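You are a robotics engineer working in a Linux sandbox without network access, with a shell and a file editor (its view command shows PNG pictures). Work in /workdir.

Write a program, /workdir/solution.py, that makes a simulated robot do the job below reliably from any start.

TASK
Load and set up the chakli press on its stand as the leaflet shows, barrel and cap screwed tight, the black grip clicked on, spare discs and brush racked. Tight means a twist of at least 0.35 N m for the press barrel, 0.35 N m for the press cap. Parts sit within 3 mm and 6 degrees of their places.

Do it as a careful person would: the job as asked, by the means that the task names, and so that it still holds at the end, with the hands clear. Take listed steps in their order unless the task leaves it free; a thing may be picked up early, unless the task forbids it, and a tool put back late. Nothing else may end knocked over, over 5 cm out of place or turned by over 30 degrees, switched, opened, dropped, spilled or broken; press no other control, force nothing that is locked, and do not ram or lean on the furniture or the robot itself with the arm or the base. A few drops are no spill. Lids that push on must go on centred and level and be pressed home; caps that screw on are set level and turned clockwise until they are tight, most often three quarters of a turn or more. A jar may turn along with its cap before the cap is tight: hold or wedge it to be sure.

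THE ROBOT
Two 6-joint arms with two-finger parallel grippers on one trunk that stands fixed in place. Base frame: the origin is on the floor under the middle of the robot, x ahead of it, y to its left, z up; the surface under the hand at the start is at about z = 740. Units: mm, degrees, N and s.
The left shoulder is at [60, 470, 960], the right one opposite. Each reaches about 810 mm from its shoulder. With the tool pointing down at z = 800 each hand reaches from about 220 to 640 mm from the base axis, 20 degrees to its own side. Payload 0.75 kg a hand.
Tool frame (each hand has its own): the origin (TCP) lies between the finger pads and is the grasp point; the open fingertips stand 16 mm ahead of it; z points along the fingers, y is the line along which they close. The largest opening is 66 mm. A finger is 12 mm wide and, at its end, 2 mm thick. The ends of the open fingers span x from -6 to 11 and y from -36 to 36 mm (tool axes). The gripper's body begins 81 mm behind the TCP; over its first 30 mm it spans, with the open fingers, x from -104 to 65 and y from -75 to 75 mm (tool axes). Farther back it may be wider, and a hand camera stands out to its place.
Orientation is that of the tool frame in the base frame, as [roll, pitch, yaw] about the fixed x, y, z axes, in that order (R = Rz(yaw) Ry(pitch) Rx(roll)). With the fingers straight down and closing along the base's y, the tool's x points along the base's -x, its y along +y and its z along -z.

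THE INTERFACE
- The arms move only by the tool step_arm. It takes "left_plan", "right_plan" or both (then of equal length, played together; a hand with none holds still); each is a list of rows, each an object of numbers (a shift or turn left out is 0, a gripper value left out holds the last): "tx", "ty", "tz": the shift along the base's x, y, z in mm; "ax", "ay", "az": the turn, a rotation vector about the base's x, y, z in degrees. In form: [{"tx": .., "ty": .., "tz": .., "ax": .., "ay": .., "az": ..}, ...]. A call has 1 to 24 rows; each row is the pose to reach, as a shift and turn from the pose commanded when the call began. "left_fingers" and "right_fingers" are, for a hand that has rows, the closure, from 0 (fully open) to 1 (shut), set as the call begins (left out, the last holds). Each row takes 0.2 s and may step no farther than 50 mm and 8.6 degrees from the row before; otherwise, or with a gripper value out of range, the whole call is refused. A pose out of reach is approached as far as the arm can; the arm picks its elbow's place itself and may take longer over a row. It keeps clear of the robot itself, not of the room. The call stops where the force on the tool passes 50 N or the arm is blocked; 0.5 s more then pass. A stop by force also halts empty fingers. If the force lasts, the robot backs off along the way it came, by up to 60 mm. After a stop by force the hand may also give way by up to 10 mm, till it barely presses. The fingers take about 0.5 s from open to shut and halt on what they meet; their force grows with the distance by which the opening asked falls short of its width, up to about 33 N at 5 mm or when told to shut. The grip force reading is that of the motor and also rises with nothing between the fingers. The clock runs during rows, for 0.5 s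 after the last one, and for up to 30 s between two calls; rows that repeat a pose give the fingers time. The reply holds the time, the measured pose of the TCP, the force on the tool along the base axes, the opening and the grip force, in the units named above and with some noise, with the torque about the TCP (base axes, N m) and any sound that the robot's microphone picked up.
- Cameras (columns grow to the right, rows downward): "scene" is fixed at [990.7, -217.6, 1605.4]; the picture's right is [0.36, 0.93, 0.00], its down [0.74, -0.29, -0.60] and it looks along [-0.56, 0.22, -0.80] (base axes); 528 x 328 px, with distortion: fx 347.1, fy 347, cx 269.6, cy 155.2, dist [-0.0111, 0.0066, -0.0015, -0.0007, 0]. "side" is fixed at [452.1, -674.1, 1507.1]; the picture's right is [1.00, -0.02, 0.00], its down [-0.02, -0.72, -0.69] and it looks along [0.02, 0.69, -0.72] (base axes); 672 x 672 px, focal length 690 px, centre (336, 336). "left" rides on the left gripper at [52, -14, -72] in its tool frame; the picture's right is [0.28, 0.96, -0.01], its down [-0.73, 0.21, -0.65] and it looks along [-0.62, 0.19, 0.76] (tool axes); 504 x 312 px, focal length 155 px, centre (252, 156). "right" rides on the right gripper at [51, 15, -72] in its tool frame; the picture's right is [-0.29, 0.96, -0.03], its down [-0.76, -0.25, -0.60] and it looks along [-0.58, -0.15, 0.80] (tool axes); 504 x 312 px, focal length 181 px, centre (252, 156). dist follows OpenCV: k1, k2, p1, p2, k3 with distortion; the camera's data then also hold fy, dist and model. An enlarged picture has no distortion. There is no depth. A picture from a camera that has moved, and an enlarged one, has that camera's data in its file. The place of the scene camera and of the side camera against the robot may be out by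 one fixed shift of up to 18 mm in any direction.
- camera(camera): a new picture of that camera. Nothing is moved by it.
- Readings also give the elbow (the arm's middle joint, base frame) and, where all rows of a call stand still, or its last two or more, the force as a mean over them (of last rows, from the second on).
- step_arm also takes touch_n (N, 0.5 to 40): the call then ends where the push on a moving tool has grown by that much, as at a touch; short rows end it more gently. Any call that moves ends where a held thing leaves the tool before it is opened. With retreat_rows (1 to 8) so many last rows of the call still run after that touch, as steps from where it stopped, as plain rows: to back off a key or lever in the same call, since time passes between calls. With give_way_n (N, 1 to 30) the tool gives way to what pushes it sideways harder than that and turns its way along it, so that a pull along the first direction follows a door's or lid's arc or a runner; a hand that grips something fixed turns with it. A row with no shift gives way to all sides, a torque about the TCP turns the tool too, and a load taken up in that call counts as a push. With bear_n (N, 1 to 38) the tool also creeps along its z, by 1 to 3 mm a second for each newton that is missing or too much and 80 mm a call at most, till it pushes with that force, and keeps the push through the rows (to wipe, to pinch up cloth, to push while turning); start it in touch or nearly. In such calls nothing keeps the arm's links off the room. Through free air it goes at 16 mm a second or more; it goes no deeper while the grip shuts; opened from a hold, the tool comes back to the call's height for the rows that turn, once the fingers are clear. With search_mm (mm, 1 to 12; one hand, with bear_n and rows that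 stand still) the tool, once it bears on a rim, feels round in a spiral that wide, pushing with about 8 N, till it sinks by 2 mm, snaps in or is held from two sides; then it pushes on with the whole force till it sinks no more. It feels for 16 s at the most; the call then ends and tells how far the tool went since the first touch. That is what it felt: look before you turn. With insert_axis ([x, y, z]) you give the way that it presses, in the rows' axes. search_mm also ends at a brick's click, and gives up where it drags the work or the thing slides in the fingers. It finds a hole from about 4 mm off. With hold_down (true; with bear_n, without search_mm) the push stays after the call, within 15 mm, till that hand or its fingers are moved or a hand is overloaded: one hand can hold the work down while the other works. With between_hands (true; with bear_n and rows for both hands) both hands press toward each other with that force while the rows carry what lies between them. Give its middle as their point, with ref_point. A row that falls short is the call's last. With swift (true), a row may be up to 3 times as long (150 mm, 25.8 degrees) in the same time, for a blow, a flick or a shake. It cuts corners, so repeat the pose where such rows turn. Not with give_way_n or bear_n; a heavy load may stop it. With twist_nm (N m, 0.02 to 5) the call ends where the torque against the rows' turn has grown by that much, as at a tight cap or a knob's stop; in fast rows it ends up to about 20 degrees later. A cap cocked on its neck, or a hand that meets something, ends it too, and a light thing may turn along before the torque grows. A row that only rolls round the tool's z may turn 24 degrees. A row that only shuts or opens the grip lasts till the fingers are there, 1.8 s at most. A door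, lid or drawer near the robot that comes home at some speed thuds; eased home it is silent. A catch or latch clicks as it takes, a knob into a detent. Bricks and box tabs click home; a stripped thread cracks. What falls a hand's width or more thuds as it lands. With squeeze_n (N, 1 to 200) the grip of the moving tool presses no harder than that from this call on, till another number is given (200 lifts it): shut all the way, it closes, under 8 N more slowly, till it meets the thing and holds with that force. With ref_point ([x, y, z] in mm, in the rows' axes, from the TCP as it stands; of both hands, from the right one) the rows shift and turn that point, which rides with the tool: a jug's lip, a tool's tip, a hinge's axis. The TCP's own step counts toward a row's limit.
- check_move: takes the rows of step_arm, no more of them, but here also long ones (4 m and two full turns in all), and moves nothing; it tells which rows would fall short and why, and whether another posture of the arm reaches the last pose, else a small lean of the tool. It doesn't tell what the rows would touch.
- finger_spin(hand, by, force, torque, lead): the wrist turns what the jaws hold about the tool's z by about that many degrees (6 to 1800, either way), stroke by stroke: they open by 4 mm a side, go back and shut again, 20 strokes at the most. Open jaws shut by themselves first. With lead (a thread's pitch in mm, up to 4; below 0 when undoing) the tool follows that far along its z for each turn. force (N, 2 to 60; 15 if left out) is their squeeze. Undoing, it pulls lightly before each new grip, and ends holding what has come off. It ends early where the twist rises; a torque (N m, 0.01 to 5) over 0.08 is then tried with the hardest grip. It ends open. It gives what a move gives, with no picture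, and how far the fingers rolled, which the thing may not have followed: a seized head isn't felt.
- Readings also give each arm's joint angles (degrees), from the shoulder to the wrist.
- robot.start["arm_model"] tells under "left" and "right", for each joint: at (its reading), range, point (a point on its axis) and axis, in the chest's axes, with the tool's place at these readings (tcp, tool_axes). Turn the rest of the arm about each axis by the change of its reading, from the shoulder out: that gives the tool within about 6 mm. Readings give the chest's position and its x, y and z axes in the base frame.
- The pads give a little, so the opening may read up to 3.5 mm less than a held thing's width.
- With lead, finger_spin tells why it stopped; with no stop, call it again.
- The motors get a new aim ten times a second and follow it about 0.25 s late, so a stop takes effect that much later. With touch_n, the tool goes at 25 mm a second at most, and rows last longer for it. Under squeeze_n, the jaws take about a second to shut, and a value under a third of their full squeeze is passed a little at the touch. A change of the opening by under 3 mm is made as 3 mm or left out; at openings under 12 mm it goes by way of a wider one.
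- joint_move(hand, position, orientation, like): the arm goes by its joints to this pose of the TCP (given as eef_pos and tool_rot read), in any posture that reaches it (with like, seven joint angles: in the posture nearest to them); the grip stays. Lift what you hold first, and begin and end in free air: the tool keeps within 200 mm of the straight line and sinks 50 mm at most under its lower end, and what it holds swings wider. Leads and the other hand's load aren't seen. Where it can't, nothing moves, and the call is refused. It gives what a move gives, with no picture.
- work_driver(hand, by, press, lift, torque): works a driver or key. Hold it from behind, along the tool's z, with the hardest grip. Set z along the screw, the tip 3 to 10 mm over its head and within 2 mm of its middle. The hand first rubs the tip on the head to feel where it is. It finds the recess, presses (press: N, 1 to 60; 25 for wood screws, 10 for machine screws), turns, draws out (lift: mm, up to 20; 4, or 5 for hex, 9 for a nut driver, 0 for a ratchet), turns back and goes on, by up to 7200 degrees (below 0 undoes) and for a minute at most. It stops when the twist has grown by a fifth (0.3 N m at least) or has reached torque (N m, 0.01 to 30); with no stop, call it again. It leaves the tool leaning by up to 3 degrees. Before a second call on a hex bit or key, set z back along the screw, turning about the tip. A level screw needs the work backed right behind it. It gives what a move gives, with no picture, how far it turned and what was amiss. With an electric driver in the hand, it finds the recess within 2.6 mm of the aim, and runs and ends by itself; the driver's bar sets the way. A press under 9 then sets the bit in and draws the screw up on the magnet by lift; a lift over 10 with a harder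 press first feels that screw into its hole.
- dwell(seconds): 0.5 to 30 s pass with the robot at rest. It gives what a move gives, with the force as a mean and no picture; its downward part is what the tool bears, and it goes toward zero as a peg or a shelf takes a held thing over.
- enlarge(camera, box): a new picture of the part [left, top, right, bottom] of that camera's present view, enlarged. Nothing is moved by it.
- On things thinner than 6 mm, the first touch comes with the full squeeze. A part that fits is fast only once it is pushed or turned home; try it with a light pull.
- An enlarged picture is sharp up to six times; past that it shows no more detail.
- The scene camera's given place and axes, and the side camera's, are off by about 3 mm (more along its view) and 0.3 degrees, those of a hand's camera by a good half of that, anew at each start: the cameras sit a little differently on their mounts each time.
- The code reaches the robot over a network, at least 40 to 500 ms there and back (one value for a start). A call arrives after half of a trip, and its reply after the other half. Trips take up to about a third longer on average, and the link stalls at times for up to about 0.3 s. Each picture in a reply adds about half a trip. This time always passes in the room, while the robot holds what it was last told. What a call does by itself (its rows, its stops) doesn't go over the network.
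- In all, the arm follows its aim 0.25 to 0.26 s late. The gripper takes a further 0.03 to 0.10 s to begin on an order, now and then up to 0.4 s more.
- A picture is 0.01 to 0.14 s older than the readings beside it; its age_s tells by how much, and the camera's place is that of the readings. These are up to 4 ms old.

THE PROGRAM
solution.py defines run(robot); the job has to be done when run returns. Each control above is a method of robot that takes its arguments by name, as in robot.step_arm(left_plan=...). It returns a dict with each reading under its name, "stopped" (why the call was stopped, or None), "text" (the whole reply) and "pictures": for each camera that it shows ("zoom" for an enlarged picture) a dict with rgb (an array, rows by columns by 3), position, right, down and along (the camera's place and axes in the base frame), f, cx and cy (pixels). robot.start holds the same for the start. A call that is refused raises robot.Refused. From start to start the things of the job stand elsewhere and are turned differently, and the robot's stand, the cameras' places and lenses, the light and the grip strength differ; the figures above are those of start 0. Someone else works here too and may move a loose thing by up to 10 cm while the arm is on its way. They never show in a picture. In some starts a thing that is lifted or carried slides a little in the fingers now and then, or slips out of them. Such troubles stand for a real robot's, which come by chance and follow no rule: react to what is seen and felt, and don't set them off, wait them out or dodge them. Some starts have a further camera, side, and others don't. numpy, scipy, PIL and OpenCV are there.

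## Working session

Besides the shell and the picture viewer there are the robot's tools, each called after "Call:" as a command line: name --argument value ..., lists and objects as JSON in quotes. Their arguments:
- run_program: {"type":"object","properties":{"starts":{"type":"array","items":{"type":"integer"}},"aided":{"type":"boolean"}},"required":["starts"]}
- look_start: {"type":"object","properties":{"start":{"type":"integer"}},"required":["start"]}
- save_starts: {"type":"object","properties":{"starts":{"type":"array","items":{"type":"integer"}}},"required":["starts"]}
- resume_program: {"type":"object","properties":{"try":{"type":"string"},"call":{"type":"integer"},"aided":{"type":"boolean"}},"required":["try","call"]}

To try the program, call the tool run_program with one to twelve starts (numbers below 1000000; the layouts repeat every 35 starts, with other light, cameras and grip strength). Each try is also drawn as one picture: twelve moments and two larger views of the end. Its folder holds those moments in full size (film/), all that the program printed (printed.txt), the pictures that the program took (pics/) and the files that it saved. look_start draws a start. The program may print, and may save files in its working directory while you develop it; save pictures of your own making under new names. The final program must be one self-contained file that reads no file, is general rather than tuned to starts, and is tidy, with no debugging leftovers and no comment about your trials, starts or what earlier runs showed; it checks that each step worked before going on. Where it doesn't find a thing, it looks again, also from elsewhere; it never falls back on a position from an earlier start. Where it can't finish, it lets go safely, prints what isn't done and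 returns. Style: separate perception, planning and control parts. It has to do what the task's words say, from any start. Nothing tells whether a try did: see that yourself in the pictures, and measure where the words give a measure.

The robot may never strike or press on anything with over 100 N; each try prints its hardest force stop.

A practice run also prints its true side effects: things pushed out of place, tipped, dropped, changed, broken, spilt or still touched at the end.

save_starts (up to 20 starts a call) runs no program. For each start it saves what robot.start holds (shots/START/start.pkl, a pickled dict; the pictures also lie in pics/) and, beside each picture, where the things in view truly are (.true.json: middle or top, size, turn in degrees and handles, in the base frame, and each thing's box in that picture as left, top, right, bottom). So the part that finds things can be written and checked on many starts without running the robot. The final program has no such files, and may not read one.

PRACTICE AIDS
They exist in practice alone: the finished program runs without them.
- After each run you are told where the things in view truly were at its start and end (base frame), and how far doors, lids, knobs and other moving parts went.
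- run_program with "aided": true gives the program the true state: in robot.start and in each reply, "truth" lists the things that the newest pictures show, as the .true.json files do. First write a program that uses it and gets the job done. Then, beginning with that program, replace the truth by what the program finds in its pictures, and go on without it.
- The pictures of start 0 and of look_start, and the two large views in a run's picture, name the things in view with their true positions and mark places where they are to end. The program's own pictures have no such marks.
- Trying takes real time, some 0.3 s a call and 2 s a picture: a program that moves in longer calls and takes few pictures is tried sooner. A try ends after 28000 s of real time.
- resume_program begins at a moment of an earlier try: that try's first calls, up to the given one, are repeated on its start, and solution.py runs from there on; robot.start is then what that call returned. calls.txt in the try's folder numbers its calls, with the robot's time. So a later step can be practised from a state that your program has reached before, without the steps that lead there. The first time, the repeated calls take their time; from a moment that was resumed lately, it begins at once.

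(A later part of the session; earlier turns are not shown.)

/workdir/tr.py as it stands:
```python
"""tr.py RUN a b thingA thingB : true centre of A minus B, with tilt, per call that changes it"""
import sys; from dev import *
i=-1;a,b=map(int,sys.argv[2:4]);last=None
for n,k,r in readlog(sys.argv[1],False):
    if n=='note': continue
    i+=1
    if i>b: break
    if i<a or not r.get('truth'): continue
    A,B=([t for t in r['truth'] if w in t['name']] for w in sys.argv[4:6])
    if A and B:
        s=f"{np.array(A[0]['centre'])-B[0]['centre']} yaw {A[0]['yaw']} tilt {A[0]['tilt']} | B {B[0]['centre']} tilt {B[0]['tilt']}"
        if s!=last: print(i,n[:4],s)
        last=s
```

```bash
cd /workdir; ./lg 035_start71 555 610 | grep -v "resync" | cut -c1-130; echo; ./lg 035_start95 735 815 | grep -v "resync\|settle" | cut -c1-130
```

```text
557 held plunger 0.67 457 9.3 [0.1 0.4 -0.6] [-0.2 0.2 0.0]
557 lookout [0. 0. 0.]
558 see stand 0.89 [88] [1.1 -1.3 0.5 0.0]
559 see barrel 0.75 477 [-0.8 -0.2 0.] [0. -0. -0.]
560 settle [-0.01 -0.0 0.3 0.1 -0.0 0.1]
561 push 0 2.4 [-0.07 -0.1 27.4 0.1 -0.0 0.0]
562 push -0.56 2.5 [-0.2 0.1 21.5 0.1 -0.0 0.0]
563 push -0.49 2.7 [-0.3 0.1 17.8 0.0 -0.1 0.0]
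564 push 0.9 0.0 [-0.37 0.3 10.8 0.0 0.0 0.]
565 push 0.31 2.8 [-0.4 0.1 4.2 0. 0.0 -0.0]
566 push -0.05 4.0 [0.2 -0.7 2.4 -0.1 -0.0 -0.0]
567 push 1.42 4.0 [-0.4 0.2 -3.0 -0.0 -0.0 -0.0]
574 see stand 0.88 [135] [-0.1 -0.1 0.1 -0.]
577 see plunger 0.75 760 [0.2 0.0 -0.1] [-0.0 -0.0 -0.0]
577 SITS plunger [-0.17 -30.2 56.1] [-0.2 0.3 -3.2] 0.12
577 MISHAP the plunger does not sit in its place
577 SITS plunger [-0.17 -30.2 56.1] [-0.2 0.3 -3.2] 0.12
583 see plunger 0.8 360 [0.07 0.8 0.8] [-0.0 0.0 0.0]
585 see plunger 0.77 415 [-1.0 -0.1 -0.9] [-0.1 -0.0 -0.0]
585 see plunger 0.79 775 [0.4 0.0 0.3] [0. 0.0 0.0]
586 settle [-0.14 0.2 1.6 0.1 -0. -0.0]
588 closed plunger gap 5.9 of 7.17 [0.1 -0.3 0.0 0.2 0.2 0.0]
595 see stand 0.84 [120] [-0.0 1.1 0.1 -0.0]
598 see plunger 0.74 790 [0.4 -0.5 0.1] [-0.6 0.5 -0.0]
598 SITS plunger [0.14 -29.6 59.] [-0.2 0.2 -0.3] 0.82
598 STEP wing grip 3.95 left [0. 0. 3.] [-0.2 0.0 -0.9] False [45. 30. 107. -15. 54. -41.]
603 see wing grip 0.73 727 [-0.3 0.2 0.8] [-1.9 -0.4 -0.1]
605 see wing grip 0.72 725 [-0.3 0.1 0.1] [-0.4 0.3 0.0]
605 see wing grip 0.73 1452 [0.1 -0.0 -0.0] [-0.6 -0.3 -0.0]
606 settle [-1.14 0.1 -0.2 0.1 0.0 0.2]
608 settle [-0.01 0.4 0.4 0.0 0.0 0.2]
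610 closed wing grip gap 61.1 of 62.31 [-0.9 0.8 -0.1 -0.1 -0.2 -0.2]

735 push 0.99 1.7 [0.0 -0.3 3.5 0.1 -0.0 -0.0]
736 push -0.01 3.7 [0.1 -0.5 2.3 -0.0 -0.0 -0.1]
737 push 1.39 3.9 [-0.0 -0.5 0.5 0.0 0.0 0.0]
746 see stand 0.86 [90] [-0.7 0.8 -0.7 0.0]
749 see plunger 0.63 797 [-0.0 0.3 1.3] [0.0 0.0 -0.0]
749 SITS plunger [0.6 -30.02 61.5] [-0.1 -0.2 1.8] 0.11
749 STEP wing grip 7.04 left [0. 0. 3.] [-0.2 -0.0 -0.9] False [42. 49. 71. -5. 74. -4.]
754 see wing grip 0.69 742 [-0.6 -0.2 0.8] [-0.7 2.3 -0.2]
756 see wing grip 0.7 727 [-0.14 0.2 0.9] [-0.3 -0.1 0.0]
756 see wing grip 0.7 1480 [0.1 -0.16 -0.5] [0.0 -0.2 -0.0]
759 closed wing grip gap 59.9 of 61.07 [-0.0 0.2 -0.6 0.0 0.0 0.0]
763 held wing grip 0.63 697 59.9 [0.4 0. 0.4] [-1.1 -0.4 -0.7]
763 lookout [-52.33 42.9 -40.8]
766 see stand 0.74 [135] [0.4 -1.5 0.4 -0.0]
767 see barrel 0.7 525 [-0.22 0.5 0.] [0. -0. -0.]
771 rim 0 3 [-0.25 -0.1 -3.0] [-0.0 -0.0 0.0]
772 down 2 [-0.57 0.3 0.9 0.0 0.0 0.0]
781 see stand 0.86 [70] [-0.6 1.4 -0.5 0.0]
784 see wing grip 0.65 1000 [0.4 -0.3 0.4] [0.2 0.0 -0.0]
784 SITS wing grip [-0.06 -30.3 72.9] [-0.1 0.0 1.3] 0.33
784 SITS wing grip [-0.06 -30.3 72.9] [-0.1 0.0 1.3] 0.33
784 SITS plunger [0.6 -30.02 61.5] [0.0 -0.7 1.8] 0.11
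786 see stand 0.73 [207] [0.7 -0.5 -0.2 -0.0]
789 see plunger 0.66 782 [-0.6 0.4 1.2] [0.2 -0.0 -0.0]
789 SITS plunger [0.03 -30.7 62.7] [-0.5 -0.2 3.1] 0.34
789 MISHAP the plunger does not sit in its place
789 SITS plunger [0.03 -30.7 62.7] [-0.5 -0.2 3.1] 0.34
792 see plunger 0.66 347 [-0.0 0.4 -1.7] [-0.1 -0.1 0.0]
794 see plunger 0.66 422 [0.4 0. 1.3] [0.2 -0.1 0.0]
794 see plunger 0.67 775 [-0.2 -0.0 -0.6] [-0.0 0.1 0.0]
797 closed plunger gap 5.9 of 7.02 [-0.0 0.4 0.5 -0.0 0. -0.0]
799 push 0 3.7 [-0.03 -0.0 0.3 0.0 -0.0 -0.0]
805 see stand 0.75 [96] [-0.8 -0.0 1.0 0.0]
808 see plunger 0.68 795 [0.8 -0.0 0.1] [0.0 0.0 -0.0]
808 SITS plunger [-0.23 -29.4 60.1] [0.7 -0.0 0.4] 0.15
808 STEP cap 2.02 left [0. 0. 10.] [0.4 0. -0.9] False [32. 50. 71. 22. 42. -53.]
812 see cap 0.74 590 [-0.0 0.0 -0.0] [-0.3 -0.2 -0.0]
814 see cap 0.74 577 [-0.1 0.4 -0.0] [-0.1 -0.1 -0.0]
814 see cap 0.74 1167 [0.1 -0.4 -0.1] [-0.1 -0.0 -0.0]
```

```bash
cd /workdir; for r in 028_start18 031_start35 031_start58 031_start67; do echo $r; grep "held barrel\|see ring" runs/$r/log.txt | tail -n +3 | head -12| sed -E 's/^\[([0-9]+) [0-9]+s cpu[0-9]+\]/\1/' | tr -s ' ' | cut -c1-90; done;  python tr.py 035_start88 376 450 barrel ring | awk '{print $1,$3,$4,$5,$6,$10}' | head -40 | paste - - - -
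```

```text
028_start18
373 see ring 0.73 1470 [ 0.01 0.05 -0.15] [-0.02 -0.38 -0.01]
393 see ring 0.74 1312 [-0.47 -0.55 0.99] [-0.27 -0.22 0.19]
409 see ring 0.81 477 [-0.06 -0.56 0. ] [-0. -0. -0.28]
447 held barrel 0.65 562 48.4 [0.08 0.27 0.28] [ 0.03 0.54 -0.07]
449 see ring 0.48 230 [-1.49 2.87 0. ] [-0. -0. -0.93]
456 held barrel 0.66 565 48.4 [-0.26 0.14 0.53] [ 0.12 3.13 -0.36]
458 held barrel 0.68 565 48.4 [-0.05 -0.06 -0.02] [-0.02 -0.45 0.08]
460 see ring 0.51 237 [-0.54 0.34 0. ] [0. 0. 1.23]
469 held barrel 0.7 545 48.4 [0. 0.03 0.25] [ 0.07 2.59 -0.24]
471 held barrel 0.7 545 48.4 [-0.09 -0.02 0.02] [-0.03 -0.39 0.13]
474 see ring 0.48 380 [-0.52 0.46 0. ] [-0. -0. -1.09]
484 held barrel 0.7 542 48.4 [0.03 0.04 0.1 ] [ 0.03 1.15 -0.12]
031_start35
297 see ring 0.82 1447 [-0.18 0.05 -0.08] [-0.09 -0.2 0.01]
325 see ring 0.82 1305 [ 0.14 0.04 -0.24] [ 0.1 0.02 -0.27]
338 see ring 0.81 252 [0.11 0.28 0. ] [0. 0. 0.05]
362 held barrel 0.77 552 47.0 [ 0.12 0.24 -0.23] [-0.15 1.04 0.42]
380 held barrel 0.72 477 47.5 [ 0.49 0.13 -0.3 ] [0.1 0.45 0.05]
384 see ring 0.88 285 [-0.24 -0.26 0. ] [-0. -0. -0.13]
390 held barrel 0.58 462 47.4 [-0.5 0.41 -0.18] [-0.4 -0.75 -0.18]
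399 held barrel 0.73 460 47.4 [-5.85 0.05 -3.7 ] [ -0.31 -11.2 -0.18]
402 held barrel 0.72 457 47.4 [-0.02 0.35 -0.04] [-0.39 -0.04 -0.28]
406 see ring 0.88 162 [-0.21 0.65 0. ] [0. 0. 0.42]
031_start58
290 see ring 0.86 1400 [ 0.36 0.09 -0.16] [ 0.02 -0. 0.01]
309 see ring 0.84 1200 [ 0.72 0.18 -0.22] [-0.14 -0.04 0.32]
324 see ring 0.87 257 [-0.8 -0.06 0. ] [-0. 0. -0.17]
349 held barrel 0.75 495 47.5 [3.46 0.09 1.17] [-0.02 5.73 -0.01]
352 held barrel 0.71 495 47.5 [0.01 0.06 0. ] [-0.11 0.02 -0.04]
356 see ring 0.84 300 [-0.32 -0.26 0. ] [-0. 0. -0.26]
364 held barrel 0.59 505 47.5 [-0.49 -0.22 0.48] [ 0.77 -0.25 0.26]
373 held barrel 0.57 500 47.5 [-0.49 -0.07 -0.8 ] [ 0.09 -1.8 0.03]
376 held barrel 0.54 497 47.5 [ 0.48 -0.22 0.07] [0.35 0.7 0.13]
381 see ring 0.86 312 [-0.48 0.27 0. ] [-0. 0. -0.24]
389 held barrel 0.55 497 47.5 [-0.31 0.2 -0.08] [-0.3 -0.69 -0.11]
400 held barrel 0.76 477 47.5 [-6.01 0.17 -2.85] [ -0.6 -10.37 -0.28]
031_start67
306 see ring 0.79 1480 [ 0.25 -0.3 -0.33] [-0. -0.08 0. ]
331 see ring 0.77 1317 [ 0.25 -0.88 0.51] [-0.16 0.02 -0.07]
348 see ring 0.82 150 [-0.3 -0.37 0. ] [ 0. -0. -0.03]
375 held barrel 0.74 577 49.2 [-0.02 0.31 -0.4 ] [-0.07 1.07 0.12]
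387 see ring 0.67 377 [1.59 0.36 0. ] [-0. 0. 0.09]
397 held barrel 0.69 575 49.2 [-0.56 -0.08 0.97] [-0.16 5. 0.32]
400 held barrel 0.66 575 49.2 [ 0.11 0.01 -0.02] [ 0.01 0.11 -0.03]
411 see ring 0.73 242 [-1.55 0.81 0. ] [ 0. -0. -0.35]
417 held barrel 0.71 567 49.2 [-0.63 0.03 0.73] [-0.02 4.39 0.03]
420 held barrel 0.7 567 49.2 [ 0.13 -0.03 -0.04] [ 0.03 0.04 -0.09]
432 see ring 0.75 270 [0.5 1.53 0. ] [-0. 0. 0.06]
440 held barrel 0.72 567 49.2 [-0.46 0.05 0.45] [ 0.04 2.95 -0.13]
376 [-3. -1. 66.] yaw |	379 [-2. 1. 57.] yaw |	380 [-2. 1. 61.] yaw |	381 [-1. 0. 60.] yaw |
382 [-1. 1. 54.] yaw |	383 [-1. 0. 54.] yaw |	384 [-2. 2. 56.] yaw |	386 [-3. 3. 77.] yaw |
387 [-2. 1. 70.] yaw |	391 [-2. 1. 57.] yaw |	392 [-1. 0. 62.] yaw |	393 [-2. 0. 57.] yaw |
394 [-2. 0. 54.] yaw |	395 [-1. -1. 54.] yaw |	396 [-4. 2. 55.] yaw |	397 [-3. 2. 61.] yaw |
398 [-3. 2. 59.] yaw |	400 [-3. 3. 77.] yaw |	401 [-2. 0. 69.] yaw |	405 [-2. 1. 57.] yaw |
406 [-2. 1. 62.] yaw |	407 [-1. 1. 58.] yaw |	408 [-2. 1. 54.] yaw |	409 [-1. 0. 54.] yaw |
410 [-3. 2. 57.] yaw |	411 [-4. 3. 61.] yaw |	412 [-3. 3. 57.] yaw |	414 [-4. 4. 78.] yaw |
415 [-2. 0. 70.] yaw |	419 [-2. 1. 57.] yaw |	420 [-2. 1. 60.] yaw |	421 [-2. 0. 58.] yaw |
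422 [-2. 1. 54.] yaw |	423 [-1. 0. 54.] yaw |	424 [-3. 2. 57.] yaw |	426 [-3. 3. 80.] yaw |
427 [120. 53. 40.] yaw |	428 [120. 52. 17.] yaw |	430 [119. 52. 16.] yaw |	441 [119. 52. 60.] yaw |
```

```bash
cd /workdir; for f in $(grep -l "held thing left\|slipped out" runs/02[6-9]*/log.txt runs/03[0-5]*/log.txt); do n=$(grep -n "held thing left\|slipped out" $f | head -1 | cut -d: -f1); echo "$f $(head -$n $f | grep 'closed\|held ' | grep -v "held thing"| tail -1 | cut -c1-50) -> $(sed -n ${n}p $f | cut -c1-70) x$(grep -c 'MISHAP.*\(held thing left\|slipped out\)' $f)"; done; ls -d runs/02[6-9]* runs/03[0-5]* | wc -l; cat src/h_control.py
```

```text
runs/026_start33/log.txt [480 876s cpu35]   closed cap gap 55.8 of 56.41 [  -> [481 878s cpu35] STOPPED step_arm stopped in row 6 (left hand): the he x1
runs/027_start25/log.txt [440 778s cpu40]   closed ring gap 58.5 of 59.04 [ -> [441 780s cpu40] STOPPED step_arm stopped in row 5 (left hand): the he x1
runs/028_start7/log.txt [281 498s cpu36]   closed spare disc gap 41.8 of 4 -> [282 502s cpu36] STOPPED step_arm stopped in row 13 (right hand): the  x1
runs/030_start0/log.txt [129 220s cpu23]   closed stand gap 53.2 of 54.3 [ -> [186 305s cpu30] STOPPED step_arm stopped in row 6 (right hand): the h x1
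runs/030_start15/log.txt [146 280s cpu26]   closed cap gap 57.6 of 58.12 [  -> [147 283s cpu26] STOPPED step_arm stopped in row 5 (left hand): the he x1
runs/030_start4/log.txt [385 692s cpu40]   closed barrel gap 45.0 of 45.48 -> [386 695s cpu40] STOPPED step_arm stopped in row 10 (left hand): the h x1
runs/031_start60/log.txt [648 1364s cpu45]   closed wing grip gap 17.6 of 1 -> [649 1367s cpu45] STOPPED step_arm stopped in row 3 (left hand): the h x1
runs/035_start98/log.txt [328 612s cpu30]   closed star disc gap 41.8 of 43 -> [330 617s cpu30] STOPPED step_arm stopped in row 12 (right hand): the  x1
64


# ============================================================================ control

ROW_TIME = 0.2
ROW_KEYS = ("tx", "ty", "tz", "ax", "ay", "az")
STIFFNESS = np.array([1.2, 4.5, 4.5, 1.3, 4.5, 0.17])   # N m for each degree that a joint trails its command


class Mishap(Exception):
    """Something went otherwise than planned; the step can be tried again."""


class Stuck(Exception):
    """The job cannot go on."""


class Lag:
    """Learns how far each joint stays behind its command: by its load and by the way that it last turned."""

    def __init__(self):
        # per joint: constant, times load, times direction, times direction and load
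        self.terms = np.array([[0, 0, 0.12, 0], [0, -0.13, 0.28, 0.056], [0, -0.10, 0, 0.07],
                               [0, -0.8, 0, 0], [0, -0.55, 0.11, 0], [0, 0, 0.08, 0]], float)
        self.spread = np.array([np.diag([0.08, s, 0.08, s]) ** 2 for s in (0, 0.02, 0.02, 0.3, 0.2, 0.3)])

    @staticmethod
    def features(load, direction):
        return np.stack([np.ones_like(load), load, direction, direction * np.abs(load)], axis=-1)

    def predict(self, load, direction):
        return (self.features(load, direction) * self.terms).sum(axis=-1)

    def learn(self, load, direction, lag, joints):
        for j in joints:
            f = self.features(load, direction)[j]
            self.spread[j] += np.diag([0.004, 0, 0.004, 0]) ** 2
            gain = self.spread[j] @ f / (f @ self.spread[j] @ f + 0.22 ** 2)
            self.terms[j] += gain * (lag[j] - f @ self.terms[j])
            self.spread[j] -= np.outer(gain, f @ self.spread[j])


class Arm:
    """One arm with its gripper and camera. Postures and poses are the true ones, as far as calibration knows."""

    def __init__(self, robot, name):
        self.robot, self.name = robot, name
        self.chain = Chain(robot.start["arm_model"][name], robot.start[f"{name}_eef_pos"])
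        self.side = np.sign(self.chain.shoulder[1])
        self.offsets = np.zeros(6)
        self.read(robot.start)
        self.lens = View(robot.start["pictures"][name])
        self.mount = inverse(self.pose) @ self.lens.pose
        self.command = self.measured
        self.command_known = False
        self.direction = np.zeros(6)
        self.lag = Lag()
        self.snapped = False            # whether a snap has been heard since this was last cleared
        self.load = self.hold = None    # the part in the hand, and how it was taken
        self.grasp = None               # the tool's pose in that part's frame

    def read(self, reply):
        def value(key):
            return np.array(reply[f"{self.name}_{key}"], float)
        q = value("joint angles")[JOINTS] * self.chain.signs
        roll, pitch, yaw = value("tool_rot")
        pose = shift(value("eef_pos")) @ turn(Z * yaw) @ turn(Y * pitch) @ turn(X * roll)
        miss = np.r_[difference(pose, self.chain.pose(q)), np.zeros(6)]
        weights = np.repeat([0.4, 1, 1], [3, 3, 6])
        slopes = np.r_[self.chain.jacobian(q), np.eye(6)] * weights[:, None]
        self.measured = q + np.linalg.lstsq(slopes, miss * weights, rcond=None)[0]
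        self.gap, self.force, self.torque = float(value("finger_gap")), value("ft_force"), value("ft_torque")

    @property
    def q(self):
        return self.measured + self.offsets

    @property
    def pose(self):
        return self.chain.pose(self.q)

    def call(self, control, **arguments):
        try:
            reply = getattr(self.robot, control)(**arguments)
        except self.robot.Refused as refusal:
            raise Mishap(f"the {self.name} arm refused a move: {refusal}") from None
        self.read(reply)
        self.snapped |= "snap" in reply["text"].partition("heard")[2]
        return reply

    def send(self, commands, **options):
        """Run one row for each commanded posture."""
        for batch in np.array_split(commands, -(-len(commands) // 24)):
            start = self.chain.pose(self.command)
            rows = [dict(zip(ROW_KEYS, difference(pose, start).round(3).tolist())) for pose in self.chain.pose(batch)]
            reply = self.call("step_arm", **{f"{self.name}_plan": rows}, **options)
            self.command = batch[-1]
            if reply["stopped"]:
                self.forget_command()
                if "twist_nm" not in options:
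                    raise Mishap(f"the {self.name} arm was stopped: {reply['stopped']}")
                break
        return reply

    def forget_command(self):
        """After the robot has set the command by itself, take it to be where the arm rests."""
        self.direction = np.zeros(6)
        self.command = self.commands_for(self.q, self.direction)
        self.command_known = False

    def commands_for(self, postures, directions):
        return postures - self.offsets + self.lag.predict(self.chain.weight_torques(postures), directions)

    def follow(self, path, speed, rest=1, learn=True, force=None, **options):
        """Move through postures that lie close together, easing in and out, perhaps exerting a force."""
        before = self.q
        postures = timed(self.chain, np.vstack([before, path]), speed)
        directions = []
        for step in np.diff(np.vstack([before, postures]), axis=0):
            self.direction = np.where(np.abs(step) > 0.04 / len(postures), np.sign(step), self.direction)
            directions.append(self.direction)
        commands = self.commands_for(postures, np.array(directions))
        if force is not None:
            commands, learn = commands + self.chain.torques(postures[-1], force) / STIFFNESS, False
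        reply = self.send(short_steps(self.chain, [self.command, *commands, *[commands[-1]] * rest]), **options)
        note("lag", self.name, self.q, self.direction, self.command - self.measured, postures[-1], self.q - before, speed, self.command_known and learn)  # DEV
        if np.abs(self.q - postures[-1]).max() > 3.5:
            self.command_known = False
        if learn and self.command_known:
            moved = np.flatnonzero((self.q - before) * self.direction > 0.08)
            self.lag.learn(self.chain.weight_torques(self.q), self.direction, self.command - self.measured, moved)
        return reply

    def jump(self, q):
        """Go to a posture in free air by the joints, which also tells where the command stands."""
        self.direction = np.sign(q - self.q)
        command = self.commands_for(q, self.direction)
        m = self.chain.pose(command)
        angles = np.degrees([np.arctan2(m[2, 1], m[2, 2]), -np.arcsin(m[2, 0]), np.arctan2(m[1, 0], m[0, 0])])
        like = np.insert(command * self.chain.signs, 2, 0)
        reply = self.call("joint_move", hand=self.name, position=m[:3, 3].tolist(), orientation=angles.tolist(),
                          like=like.tolist())
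        self.command, self.command_known = command, not reply["stopped"]

    def line_to(self, pose, speed, **options):
        return self.follow(straight(self.chain, self.pose, pose), speed, **options)

    def exert(self, pose, push=0.0, twist=0.0):
        """Push down (N) and twist clockwise (N m) on what keeps the tool at a pose; with neither, relax there."""
        q, self.direction = self.chain.solve(pose), np.zeros(6)
        command = self.commands_for(q, self.direction) + self.chain.torques(q, -Z * push, -Z * twist) / STIFFNESS
        return self.send(short_steps(self.chain, [self.command, (self.command + command) / 2, command]))

    def look(self, points=None, margin=0):
        """A picture by the hand's camera, enlarged to what lies within a margin (mm) of some points."""
        camera, size = self.pose @ self.mount, self.lens.size
        middle, half = size / 2, size / 2
        if points is not None:
            seen = carry(inverse(camera), np.reshape(points, (-1, 3)))
            pixels = self.lens.project(np.r_[seen + (X + Y) * margin, seen - (X + Y) * margin]).clip(0, size)
            half = size / 2 * max((np.ptp(pixels, axis=0) / size).max(), 1 / 5)
            middle = np.clip((pixels.min(axis=0) + pixels.max(axis=0)) / 2, half, size - half)
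        box = np.r_[middle - half, middle + half].round().astype(int).tolist()
        view = View(self.robot.enlarge(camera=self.name, box=box)["pictures"]["zoom"])
        view.joints = self.measured
        if self.load:
            self.load.pose = self.pose @ inverse(self.grasp)
        return self.seat(view, self.pose)

    def seat(self, view, tool):
        """Give a picture the pose of this arm's camera for a pose of the tool, with all that the hand hides."""
        view.pose = tool @ self.mount
        view.blockers = [(fingers_shape(round(self.gap)), inverse(self.mount), 1.0)]
        if self.load:
            view.blockers.append((self.load.shape, inverse(self.grasp @ self.mount), 1.0))
        return view

    def set_gap(self, gap, rows=2, **options):
        closure = float(np.clip(1 - gap / WIDEST, 0, 1))
        return self.send(np.tile(self.command, (rows, 1)), **{f"{self.name}_fingers": closure}, **options)

    def widen(self, gap):
        """Open the fingers in the least steps that they make, so that they strike nothing hard."""
        for step in np.linspace(self.gap, gap, max(1, int((gap - self.gap) / 3.2)) + 1)[1:]:
            self.set_gap(step, rows=2)


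def straight(chain, start, end):
    """Postures along the straight way between two poses."""
    six = difference(end, start)
    count = int(max(length(six[:3]) / 8, length(six[3:]) / 4)) + 1
    return chain.solve(chain.within_reach([nudged(start, six * (i + 1) / count) for i in range(count)], 18))


def row_lengths(chain, postures, longest, widest):
    """The steps between postures, counted in rows of the given length (mm) and turn (degrees)."""
    poses = chain.pose(postures)
    steps = np.array([difference(b, a) for a, b in zip(poses, poses[1:])])
    return np.maximum(np.linalg.norm(steps[:, :3], axis=1) / longest, np.linalg.norm(steps[:, 3:], axis=1) / widest)


def timed(chain, path, speed):
    """One posture for each row along a path, at this speed (mm/s) between a slow start and a slow end."""
    lengths = row_lengths(chain, path, speed * ROW_TIME, min(7.0, speed / 8))
    marks = np.r_[0, np.cumsum(np.maximum(lengths, np.abs(np.diff(path, axis=0)).max(axis=1) / 10) + 1e-9)]
    rows = np.arange(int(marks[-1] + min(2.2, 2.5 * marks[-1])) + 1)
    pace = np.minimum(1, np.minimum((rows + 1) / 2, (rows[::-1] + 0.5) / 3.2))
    return np.array([np.interp(np.cumsum(pace) / pace.sum() * marks[-1], marks, joint) for joint in path.T]).T


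def short_steps(chain, commands):
    """The commands after the first, with more put in where a row would step too far."""
    commands = np.array(commands)
    counts = row_lengths(chain, commands, 48, 8.3).astype(int) + 1
    return np.vstack([np.linspace(a, b, n + 1)[1:] for a, b, n in zip(commands, commands[1:], counts)])
```

```bash
cd /workdir; cat src/g_planning.py; cat devtail.py; cat exp/nd.py
```

```text
# ============================================================================ planning

TRUNK = rectangle(0, 195, -700, 700, 880)   # the top of the robot's trunk, with the room that the arms leave round it
ROLLS = (-133, 163)                         # the wrist's roll as a stroke of screwing ends and begins
COST = operator.attrgetter("cost")


def box_points(x0, x1, y0, y1, z0, z1, step=16):
    axes = [np.linspace(a, b, int((b - a) / step) + 2) for a, b in ((x0, x1), (y0, y1), (z0, z1))]
    points = np.stack(np.meshgrid(*axes), axis=-1).reshape(-1, 3)
    return points[((points == [x0, y0, z0]) | (points == [x1, y1, z1])).any(axis=1)]


@functools.lru_cache(maxsize=80)
def hand_points(gap, side):
    """Points all over a hand with its fingers and camera, in the tool's frame."""
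    fingers = [(x, sign * (gap / 2 + y), TIP - back) for sign in (1, -1)
               for back in (0, 5, 10, 16, 23, 31, 40, 50, 60, 70, 85)
               for x in np.linspace(max(-0.6 - 0.36 * back, -26), 30 if back > 50 else 9 + 0.21 * back, 2 + back // 20)
               for y in (0.09 * back, min(1 + 0.44 * back, 29))]
    return np.vstack([fingers, box_points(-39, 39, -79, 79, -108, -77), box_points(-108, -46, -26, 26, -150, -85),
                      box_points(34, 69, -11 * side - 20, -11 * side + 20, -95, -56),
                      box_points(-50, 50, -50, 50, -245, -108, 25)])


class Relief:
    """The height of all that stands on the table, on a grid, spread sideways by each of some margins."""

    CELL, CORNER, SIZE = 2.0, np.array([60.0, -800.0]), (440, 800)
    MARGINS = (2, 6, 16)

    def __init__(self, scene, *without, more=()):
        self.heights = np.full(self.SIZE, scene.table, np.float32)
        solids = [TRUNK, *scene.boards, *scene.holders, *more]
        solids += [solid for part in scene.known(*without) for solid in part.solids()]
        for corners in sorted(solids, key=lambda corners: corners[:, 2].max()):
            outline = cv2.convexHull(np.stack(self.cells(corners)[::-1], axis=1))
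            cv2.fillConvexPoly(self.heights, outline, float(corners[:, 2].max()))
        self.spread = [cv2.dilate(self.heights, self.disk(margin)) for margin in self.MARGINS]
        if scene.boards:
            self.spread[1:] = np.maximum(self.spread[1:], self.leaflet(scene))

    def cells(self, points):
        cells = ((points[..., :2] - self.CORNER) / self.CELL + 0.5).astype(np.int32)
        return cells[..., 0].clip(0, self.SIZE[0] - 1), cells[..., 1].clip(0, self.SIZE[1] - 1)

    def disk(self, radius):
        return cv2.getStructuringElement(cv2.MORPH_ELLIPSE, (2 * round(radius / self.CELL) + 1,) * 2)

    def leaflet(self, scene):
        """A slope that covers the leaflet, which leans back behind the boards."""
        x, y = np.indices(self.SIZE, np.float32) * self.CELL + self.CORNER[:, None, None]
        foot = np.mean([board[:, 0].max() for board in scene.boards]) + 20
        between = np.abs(y - np.vstack(scene.boards)[:, 1].mean()) < 280
        return scene.table + np.clip(x - foot, 0, 260) * between

    def overlap(self, points, margin):
        """How far each set of points has to rise to be clear of the relief with that margin (an index)."""
        return (self.spread[margin][self.cells(points)] - points[..., 2]).max(axis=-1)

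    def crowding(self, points):
        """A cost for each set of points that comes near the relief; endless where it cuts in."""
        tight, near, wide = (self.overlap(points, margin) for margin in range(3))
        return np.where(tight > 0.5, np.inf, np.clip(near + 2, 0, 5) * 0.5 + np.clip(wide + 4, 0, 15) * 0.06)

    def level_spots(self, spots, footprint):
        """Those spots round which the surface is bare and level, over a footprint and a little farther."""
        cells = self.cells(spots[:, None] + footprint)
        high, low = (spread(self.heights, self.disk(10))[cells] for spread in (cv2.dilate, cv2.erode))
        return spots[(high.max(axis=1) - low.min(axis=1) < 0.5) & (np.abs(high[:, 0] - spots[:, 2]) < 2.9)]


def opening(hold, scale):
    return min(WIDEST, hold.width * scale + (-16 if hold.inside else 12 if hold.flat else 20))


@dataclass
class Move:
    """One pick and place. `grasp` is the tool's pose in the part's frame; a `stopover` is a place on the way."""
    cost: float
    part: Part = None
    arm: object = None
    hold: Hold = None
    grasp: np.ndarray = None
    stopover: np.ndarray = None


class Planner:
    """Chooses arms, holds, stopovers and ways through the air."""

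    def __init__(self, scene, arms):
        self.scene, self.arms = scene, arms

    @staticmethod
    def tool_costs(arm, tools, gap, relief):
        """What it costs an arm to bring its tool down to each of these poses."""
        chain = arm.chain
        above = chain.within_reach(shift(Z * 30) @ tools, 5)
        costs = (chain.strain(chain.solve(tools)) + chain.strain(chain.solve(above))) / 2
        costs += (np.degrees(np.arccos(np.clip(-tools[..., 2, 2], -1, 1))) / 45) ** 2
        costs += np.where(np.abs(tools[..., 2, 1]) > 0.52, np.inf, 0)
        able = np.isfinite(costs)
        if relief is not None and able.any():
            costs[able] += relief.crowding(carry_all(tools[able], hand_points(round(gap), arm.side)))
        return costs

    def hold_costs(self, part, pose, relief):
        """The costs of having a part at a pose, by arm, hold and symmetry of the part."""
        def costs(arm, hold):
            lever = length((pose[:3, :3] @ (hold.spot * part.scale - part.middle))[:2])
            tools = pose @ part.symmetries @ hold.tool(part.scale)
            return self.tool_costs(arm, tools, opening(hold, part.scale), relief) + hold.cost / 2 + (lever / 25) ** 4

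        return np.array([[costs(arm, hold) for hold in part.kind.holds] for arm in self.arms])

    @staticmethod
    def blindness(part, pose):
        """A cost, by hold and symmetry, for a hand that leans so far onto its camera that it judges the seat badly."""
        rises = np.array([(pose @ part.symmetries @ hold.tool(part.scale))[:, 2, 0] for hold in part.kind.holds])
        return (np.minimum(rises, 0) / 0.7) ** 8

    def best_move(self, part, picks, places, stopover=None):
        costs = picks + places.min(axis=-1, keepdims=True)
        arm, hold, symmetry = np.unravel_index(costs.argmin(), costs.shape)
        hold = part.kind.holds[hold]
        return Move(costs.min(), part, self.arms[arm], hold, part.symmetries[symmetry] @ hold.tool(part.scale), stopover)

    def move(self, part, goal):
        """The next move that brings a part to a pose: straight there, to a stopover, or that of a part in its way."""
        relief = Relief(self.scene, part)
        picks, places = (self.hold_costs(part, pose, relief) for pose in (part.pose, goal))
        if not np.isfinite(picks.min()):
            return self.unblocking(part)
        places += self.blindness(part, goal)

        def by_way_of(stopover, obstacles):
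            move = self.best_move(part, picks, self.hold_costs(part, shift(Z * 3) @ stopover, obstacles), stopover)
            if np.isfinite(move.cost):
                may_roll = part.kind is not DISC and stopover[2, 2] < 0.7
                move.cost += self.best_move(part, self.hold_costs(part, stopover, obstacles), places).cost + 3 + 2 * may_roll
            return move

        best = self.best_move(part, picks, places)
        if best.cost > 6:
            for hope in sorted((by_way_of(stopover, None) for stopover in self.stopovers(part, relief)), key=COST):
                if hope.cost < best.cost - 1:
                    best = min(best, by_way_of(hope.stopover, relief), key=COST)
        return best

    def unblocking(self, part):
        """The move that takes away a loose part which keeps the hands from another."""
        loose = [other for other in self.scene.neighbours(part, self.scene.stand) if not other.mounted]
        loose.sort(key=lambda other: length(other.centre - part.centre))
        for count, other in enumerate(loose, 1):
            if np.isfinite(self.hold_costs(part, part.pose, Relief(self.scene, part, *loose[:count])).min()):
                return self.clearing(other, [polygon(130, self.scene.table + 2, centre=part.centre), *other.solids()])
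        return Move(np.inf, part)

    def clearing(self, part, taken):
        """The move that takes a part to a free place, where some more solids count as taken."""
        picks = self.hold_costs(part, part.pose, Relief(self.scene, part))
        later = Relief(self.scene, part, more=taken)
        return min([Move(np.inf, part)] + [self.best_move(part, picks, self.hold_costs(part, stopover, later), stopover)
                                           for stopover in self.stopovers(part, later)], key=COST)

    def stroke(self, part, holds):
        """The move that takes a part on its thread so as to turn it far, and by how many degrees it can."""
        options = [(Move(np.inf, part), 0)]
        for arm in self.arms:
            for hold in holds:
                grasps = part.symmetries[::-1] @ hold.tool(part.scale)
                postures = arm.chain.solve(part.pose @ grasps)
                able = np.isfinite(arm.chain.strain(postures)) & (ROLLS[0] < postures[:, 5]) & (postures[:, 5] < ROLLS[1])
                angles = [10 * (np.roll(able, -i).argmin() - 1) for i in range(len(able))]
                cost = length(part.centre - arm.chain.shoulder) + 5 * angle_between(hold.toward, -Z) - max(angles)
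                if max(angles) > 30:
                    options.append((Move(cost, part, arm, hold, grasps[np.argmax(angles)]), max(angles)))
        return min(options, key=lambda option: option[0].cost)

    def best_alike(self, arm, goal, relief=None):
        """Of the turns that leave a held part the same, the one that suits the hand best at a goal."""
        tools = goal @ arm.load.symmetries @ arm.grasp
        gap, relief = opening(arm.hold, arm.load.scale), relief or Relief(self.scene, arm.load)
        costs = np.min([self.tool_costs(arm, shift(Z * up) @ tools, gap, relief) + up for up in (0, 4)], axis=0)
        costs += np.abs(arm.chain.solve(tools) - arm.q).max(axis=-1) / 300
        return arm.load.symmetries[costs.argmin()] if np.isfinite(costs.min()) else None

    def free_places(self, part, rests, relief):
        """For each pose of rest, places on the table and the boards that have room for a part, the handiest first."""
        scene = self.scene
        spots = scene.ground(grid(250, 580, -420, 420, 12)).reshape(-1, 3)
        spots = spots[spots[:, 2] < scene.table + BOARD_HEIGHT + 1]
        spots = spots[np.argsort(np.abs(spots[:, 1]) + 0.5 * spots[:, 0])]
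        for rest in rests:
            outline = carry(rest, part.shape.corners) * [1, 1, 0]
            outline = outline[ConvexHull(outline[:, :2]).vertices]
            footprint = np.vstack([outline, outline / 2, (outline + np.roll(outline, 1, axis=0)) / 2])
            inland = carry(inverse(scene.edge), spots[:, None] + outline)[..., 0].min(axis=1) > 35
            chosen = []
            for spot in relief.level_spots(spots[inland], footprint):
                if len(chosen) < 12 and all(length(spot - other) > 55 for other in chosen):
                    chosen.append(spot)
                    yield shift(spot) @ rest

    def stopovers(self, part, relief):
        """Free places where a part can be stood, or laid again if it lies: for a spare disc, the empty slots."""
        scene = self.scene
        if part.kind is DISC:
            seats = [scene.stand.pose @ disc_seat(slot, scene.scale) for slot in SLOTS]
            return [seat for seat in seats
                    if all(length(other.centre - carry(seat, part.middle)) > 10 for other in scene.known())]
        tilts = {tilt for tilt, _ in part.kind.rests if not tilt or abs(part.pose[2, 2]) < 0.7}
        return list(self.free_places(part, [rest for tilt in tilts for rest in part.ways_to_lie(tilt, step=45)], relief))

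    def resting_place(self, arm):
        """A free place for a held part, in the pose of rest that the hand can give it with the least tilting."""
        part = arm.load
        relief = Relief(self.scene, part)
        now = angle_between(part.pose[:3, 2], Z)
        for tilt in [*sorted({tilt for tilt, _ in part.kind.rests}, key=lambda tilt: abs(tilt - now)), now]:
            places = self.free_places(part, [turn(Z * yaw) @ part.resting(tilt) for yaw in range(0, 360, 30)], relief)
            for place in sorted(places, key=lambda place: length(place[:3, 3] - arm.pose[:3, 3])):
                if self.best_alike(arm, place, relief) is not None:
                    return place
        return None

    def brace(self, rod, crown):
        """For the click: an arm and its pose to pinch the rod from the side, the other and its pose on the crown."""
        relief = Relief(self.scene, *(self.scene.part(kind) for kind in (PLUNGER, CAP, GRIP)))
        pitches, ways = np.meshgrid([10, 15, 20, 26], np.arange(0, 360, 6))
        pinches = np.array([shift(rod + Z * (3 - 0.2 * (pitch - 10))) @ turn(Z * way) @ turn(X * 180)
                            @ turn(Y * (90 - pitch)) @ shift([0.55, 0, 7 - TIP])
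                            for pitch, way in zip(pitches.flat, ways.flat)])
        presses = np.array([shift(crown) @ turn(Z * way) @ turn(X * lean) @ DOWN @ shift([-4.25, 0, -TIP])
                            for way in ways[:, 0] for lean in range(-30, 31, 6)])
        options = []
        for holder, presser in (self.arms, self.arms[::-1]):
            holding = sum(self.tool_costs(holder, pinches @ shift(-Z * back), WIDEST, relief) for back in (0, 60))
            pinch = pinches[(holding := holding + pitches.ravel() / 4).argmin()]
            pressing = self.tool_costs(presser, presses, 0, relief) + 8 * np.abs(presses[:, 2, 1])
            pressing += (2 * presses[:, :2, 0] + 6 * presses[:, :2, 2]) @ pinch[:2, 2]
            options.append((holding.min() + pressing.min(), holder, pinch, presser, presses[pressing.argmin()]))
        return min(options, key=lambda option: option[0])

    def shown(self, arm, tool, part, shape):
        """How many samples of a part's edges a hand's camera sees from a pose of the tool."""
        lens = arm.seat(copy.copy(arm.lens), tool)
        back = inverse(lens.pose)
        others = [(other.shape, back @ other.pose, 0.3) for other in self.scene.neighbours(part, arm.load)]
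        return len(Contour(lens, shape, back @ part.pose, others))

    def vantages(self, arm, part, afresh):
        """The cost of seeing a part closely from two sides, and the poses for it: `afresh`, far from the present one."""
        ways = np.arange(0, 360, 20)
        distances, leans = np.array([(175, 14), (215, 14), (270, 14), (190, 26), (190, 2), (230, -6)]).T
        poses = np.array([[shift(part.centre) @ turn(Z * way) @ turn(-Y * lean) @ DOWN
                           @ shift(-arm.mount[:3, 3] - SIGHT * far) for far, lean in zip(distances, leans)] for way in ways])
        relief, sparse = Relief(self.scene), part.shape.thinned(100)
        costs = sum(self.tool_costs(arm, shift(-Z * lower) @ poses, arm.gap, relief) for lower in (0, 20))
        costs += distances / 25 + np.abs(leans - 14) / 5
        costs += np.abs(arm.chain.solve(poses) - arm.q).max(axis=-1) / (-40 if afresh else 150)
        able = np.isfinite(costs)
        costs[able] += [max(0, 22 - self.shown(arm, tool, part, sparse)) for tool in poses[able]]
        poses, costs = poses[np.arange(len(ways)), costs.argmin(axis=1)], costs.min(axis=1).clip(0, 100)
        pairs = np.add.outer(costs * 1.01, costs) + np.maximum(120 - np.abs(wrap(np.subtract.outer(ways, ways))), 0) / 8
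        return pairs.min(), [poses[i] for i in np.unravel_index(pairs.argmin(), pairs.shape) if costs[i] < 100]

    def lookout(self, arm, parts):
        """A pose near its own from which a hand sees enough of some parts, past what it holds."""
        def cost(tool):
            lack = sum(max(0.0, 1 - self.shown(arm, tool, part, part.shape) / (100 if part.kind is STAND else 50))
                       for part in parts)
            away = length((tool - here)[:3, 3])
            return lack + away / 400 + (arm.chain.strain(arm.chain.solve(tool)) / 40 if away else 0)

        here = arm.pose
        others = np.array([shift(aside) @ here for aside in np.r_[polygon(40, 15, 8), polygon(75, 25, 8)]])
        others[:, 2, 3] += np.maximum(self.lifts(arm, others), 0)
        return min([here, *others], key=cost)

    def stand_cost(self, pose):
        """How badly the stand stands for the work: one hand must come straight over the press, the other near it."""
        def distances(point):
            return [length((carry(pose, point * self.scene.scale) - arm.chain.shoulder)[:2]) for arm in self.arms]
        near, far = sorted(distances(POCKET))
        cost = (max(near - 525, 0) / 12) ** 2 + (max(far - 570, 0) / 35) ** 2
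        for part, slot in zip(self.scene.parts, SLOTS):
            cost += (max(distances(slot)[int(part.centre[1] * self.arms[0].side < 0)] - 570, 0) / 80) ** 2
            cost += (max(TRUNK[:, 0].max() + 95 - carry(pose, slot * self.scene.scale)[0], 0) / 6) ** 2
        return cost

    def stand_shift(self):
        """The best shift of the stand along the table, and the loose parts that have to make way for it."""
        scene = self.scene
        loose = [part for part in scene.known(scene.stand) if not part.mounted]
        x, y = STAND_HALF * scene.scale
        rim = carry(scene.stand.pose, box_points(-x, x, -y, y, 0, 0, 10))
        relief = Relief(scene, *scene.known())
        room = cv2.distanceTransform((relief.heights < scene.table + 1).astype(np.uint8), cv2.DIST_L2, 5) * relief.CELL
        options = [(self.stand_cost(scene.stand.pose) - 2, np.zeros(3), [])]
        for move in grid(-260, 20, -140, 140, 10).reshape(-1, 3):
            way = rim + np.linspace(0, 1, 12)[:, None, None] * move
            gaps = room[relief.cells(way)].min(axis=1)
            if gaps.min() < min(gaps[0] - 1, 10) or carry(inverse(scene.edge), way[-1])[:, 0].min() < 12:
                continue
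            swept = Hull(way[0] + Z * 200, way[-1] + Z * 200, way[0] - Z * 50, way[-1] - Z * 50)
            blockers = [part for part in loose if swept.distance(np.vstack(part.solids())).min() < 5]
            cost = self.stand_cost(shift(move) @ scene.stand.pose) + length(move) / 70 + 4 * len(blockers)
            options.append((cost + 12 / (gaps[-1] + 1), move, blockers))
        _, move, blockers = min(options, key=lambda option: option[0])
        later = Relief(scene, *scene.known(), more=self.room_for_press(move))
        return move, blockers + [part for part in loose
                                 if self.hold_costs(part, part.pose, later).min() > 9 > self.hold_costs(part, part.pose, relief).min()]

    def room_for_press(self, move):
        """What the stand sweeps in a shift, and what stands on it there in the end."""
        stand, (x, y, _) = self.scene.stand, POCKET
        solids = [rectangle(-72, 72, 22, 70, 32), polygon(31, 160, 12, centre=POCKET),
                  rectangle(x - 62, x + 62, y - 9, y + 9, 78)]
        top = stand.solids()[0]
        return [np.r_[top, top + move], *(carry(stand.pose, solid * stand.scale) + move for solid in solids)]

    def lifts(self, arm, tools):
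        """How far a hand and its load have to rise from each of these poses to pass well clear of everything."""
        points = hand_points(round(arm.gap), arm.side)
        if arm.load:
            points = np.r_[points, carry(inverse(arm.grasp), arm.load.shape.thinned(150).creases[:, :3])]
        return Relief(self.scene, arm.load).overlap(carry_all(tools, points), 2) + (24 if arm.load else 14)

    def route(self, arm, goal):
        """Postures that lead an arm up as far as needed, and those that lead it across by the joints and down to a pose."""
        chain = arm.chain
        ends = np.array([arm.q, chain.solve(goal)])
        postures = np.linspace(*ends, int(np.abs(np.diff(ends, axis=0) / [1.5, 2, 2, 4, 3, 6]).max()) + 2)
        poses = chain.pose(postures)
        lifts = self.lifts(arm, poses)
        if not arm.load:
            from_ends = np.linalg.norm(poses[:, None, :2, 3] - poses[[0, -1], :2, 3], axis=-1).min(axis=1)
            lifts = np.maximum(lifts, self.scene.table + np.minimum(60 + 2 * from_ends, 135) - poses[:, 2, 3])
        apart = np.abs(np.subtract.outer(*[np.arange(len(lifts))] * 2))
        poses[:, 2, 3] += np.maximum((lifts - 6 * np.maximum(apart - 2, 0)).max(axis=1), 0)
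        lifted = chain.solve(chain.within_reach(poses, 22))
        lifted = np.clip(postures + wrap(lifted - postures), chain.low + 3, chain.high - 3)
        return straight(chain, arm.pose, poses[0]), np.vstack([lifted, straight(chain, poses[-1], goal)])


def disc_seat(slot, scale):
    return shift((slot + Z * 9) * scale) @ turn(Y * 90) @ shift(-Z * 1.2 * scale)


DOWN = turn(Y * 180)
SIGHT = turn(-Y * 13)[:3, 2]    # in the tool's frame, the middle of the hand camera's free view


def viewpoint(arm, point, distance, yaw=0.0, lean=0.0):
    """A pose of the tool from which its camera sees a point; it leans outward as far as the arm's reach asks."""
    outward = turn(Z * heading(point - arm.chain.shoulder))
    poses = np.array([shift(point) @ outward @ turn(-Y * (lean + more)) @ turn(Z * yaw) @ DOWN
                      @ shift(-arm.mount[:3, 3] - SIGHT * distance) for more in range(-15, 70, 3)])
    costs = arm.chain.strain(arm.chain.solve(poses)) + np.abs(np.arange(-15, 70, 3)) / 6
    return poses[costs.argmin()] if np.isfinite(costs.min()) else None


def parking(arm):
    outward = turn(Z * 20 * arm.side)
    return shift(arm.chain.shoulder + carry(outward, [300, 0, 40])) @ outward @ DOWN


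def backed_off(arm, tool, distance):
    """A pose of the tool drawn back from another, between straight up and straight back."""
    return arm.chain.within_reach(shift(unit(0.5 * Z - tool[:3, 2]) * distance) @ tool, 24)

# ---- development wrapper
import pickle as _pk, time as _tm, traceback as _tb
np.set_printoptions(precision=2,suppress=True,linewidth=200)
class _Rec:
    def __init__(s,robot):
        s._r=robot; s.start=robot.start; s.Refused=robot.Refused; s.f=open('log.pkl','wb'); s.n=0; s.clock=0; s.truth={}; s.last=robot.start
        s.t=open('log.txt','w'); s.put('start',{},robot.start)
    def put(s,n,k,r):
        r=dict(r)
        if r.get('pictures'): r['pictures']={c:{**p,'rgb':cv2.imencode('.png',np.ascontiguousarray(p['rgb']),[16,1])[1].tobytes()} for c,p in r['pictures'].items()}
        _pk.dump((n,k,r),s.f); s.f.flush()
    def __getattr__(s,n):
        def f(**k):
            s.n+=1
            try: r=getattr(s._r,n)(**k)
            except s.Refused as e:
                s.put(n,k,{'refused':str(e)}); say('REFUSED',n,str(e)[:200]); raise
            s.put(n,k,r); s.clock=r.get('clock',s.clock); s.last=r
            if r.get('stopped'): say('STOPPED',n,r['stopped'])
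            for l in r.get('text','').split('\n'):
                if any(w in l.lower() for w in ('sound','heard','thud','click','crack')): say('SOUND',l[:200])
            return r
        return f
def note(kind,*a): _pk.dump(('note',kind,a),REC.f)
def say(*a): print(f'[{REC.n} {REC.clock:.0f}s cpu{_tm.process_time():.0f}]',*[round(float(x),2) if isinstance(x,(float,np.floating)) else x for x in a],file=REC.t,flush=True)
def show(tag,contours,text=''):
    v=contours[0].view; im=v.rgb.copy()
    for c in contours:
        for u,s in zip(c.pixels,c.support()): cv2.circle(im,tuple((u*16).astype(int)),12,(0,255,0) if s>.4 else (255,0,255),-1,cv2.LINE_AA,4)
    cv2.putText(im,f'{REC.n} {tag} {text}',(3,14),0,.45,(0,255,255),1); os.makedirs('ov',exist_ok=True)
    cv2.imwrite(f'ov/{REC.n:04d}_{tag.replace(" ","_")}.jpg',im[...,::-1],[1,85])
_run=run
def run(robot):
    global REC
    cv2.setNumThreads(1)
    REC=_Rec(robot)
    try: _run(REC)
    except Exception:
        say(_tb.format_exc()); print('CRASH',_tb.format_exc()[-300:])
    import resource
    say('END mem',resource.getrusage(0).ru_maxrss//1024)
SKIP_DISCS=True
```

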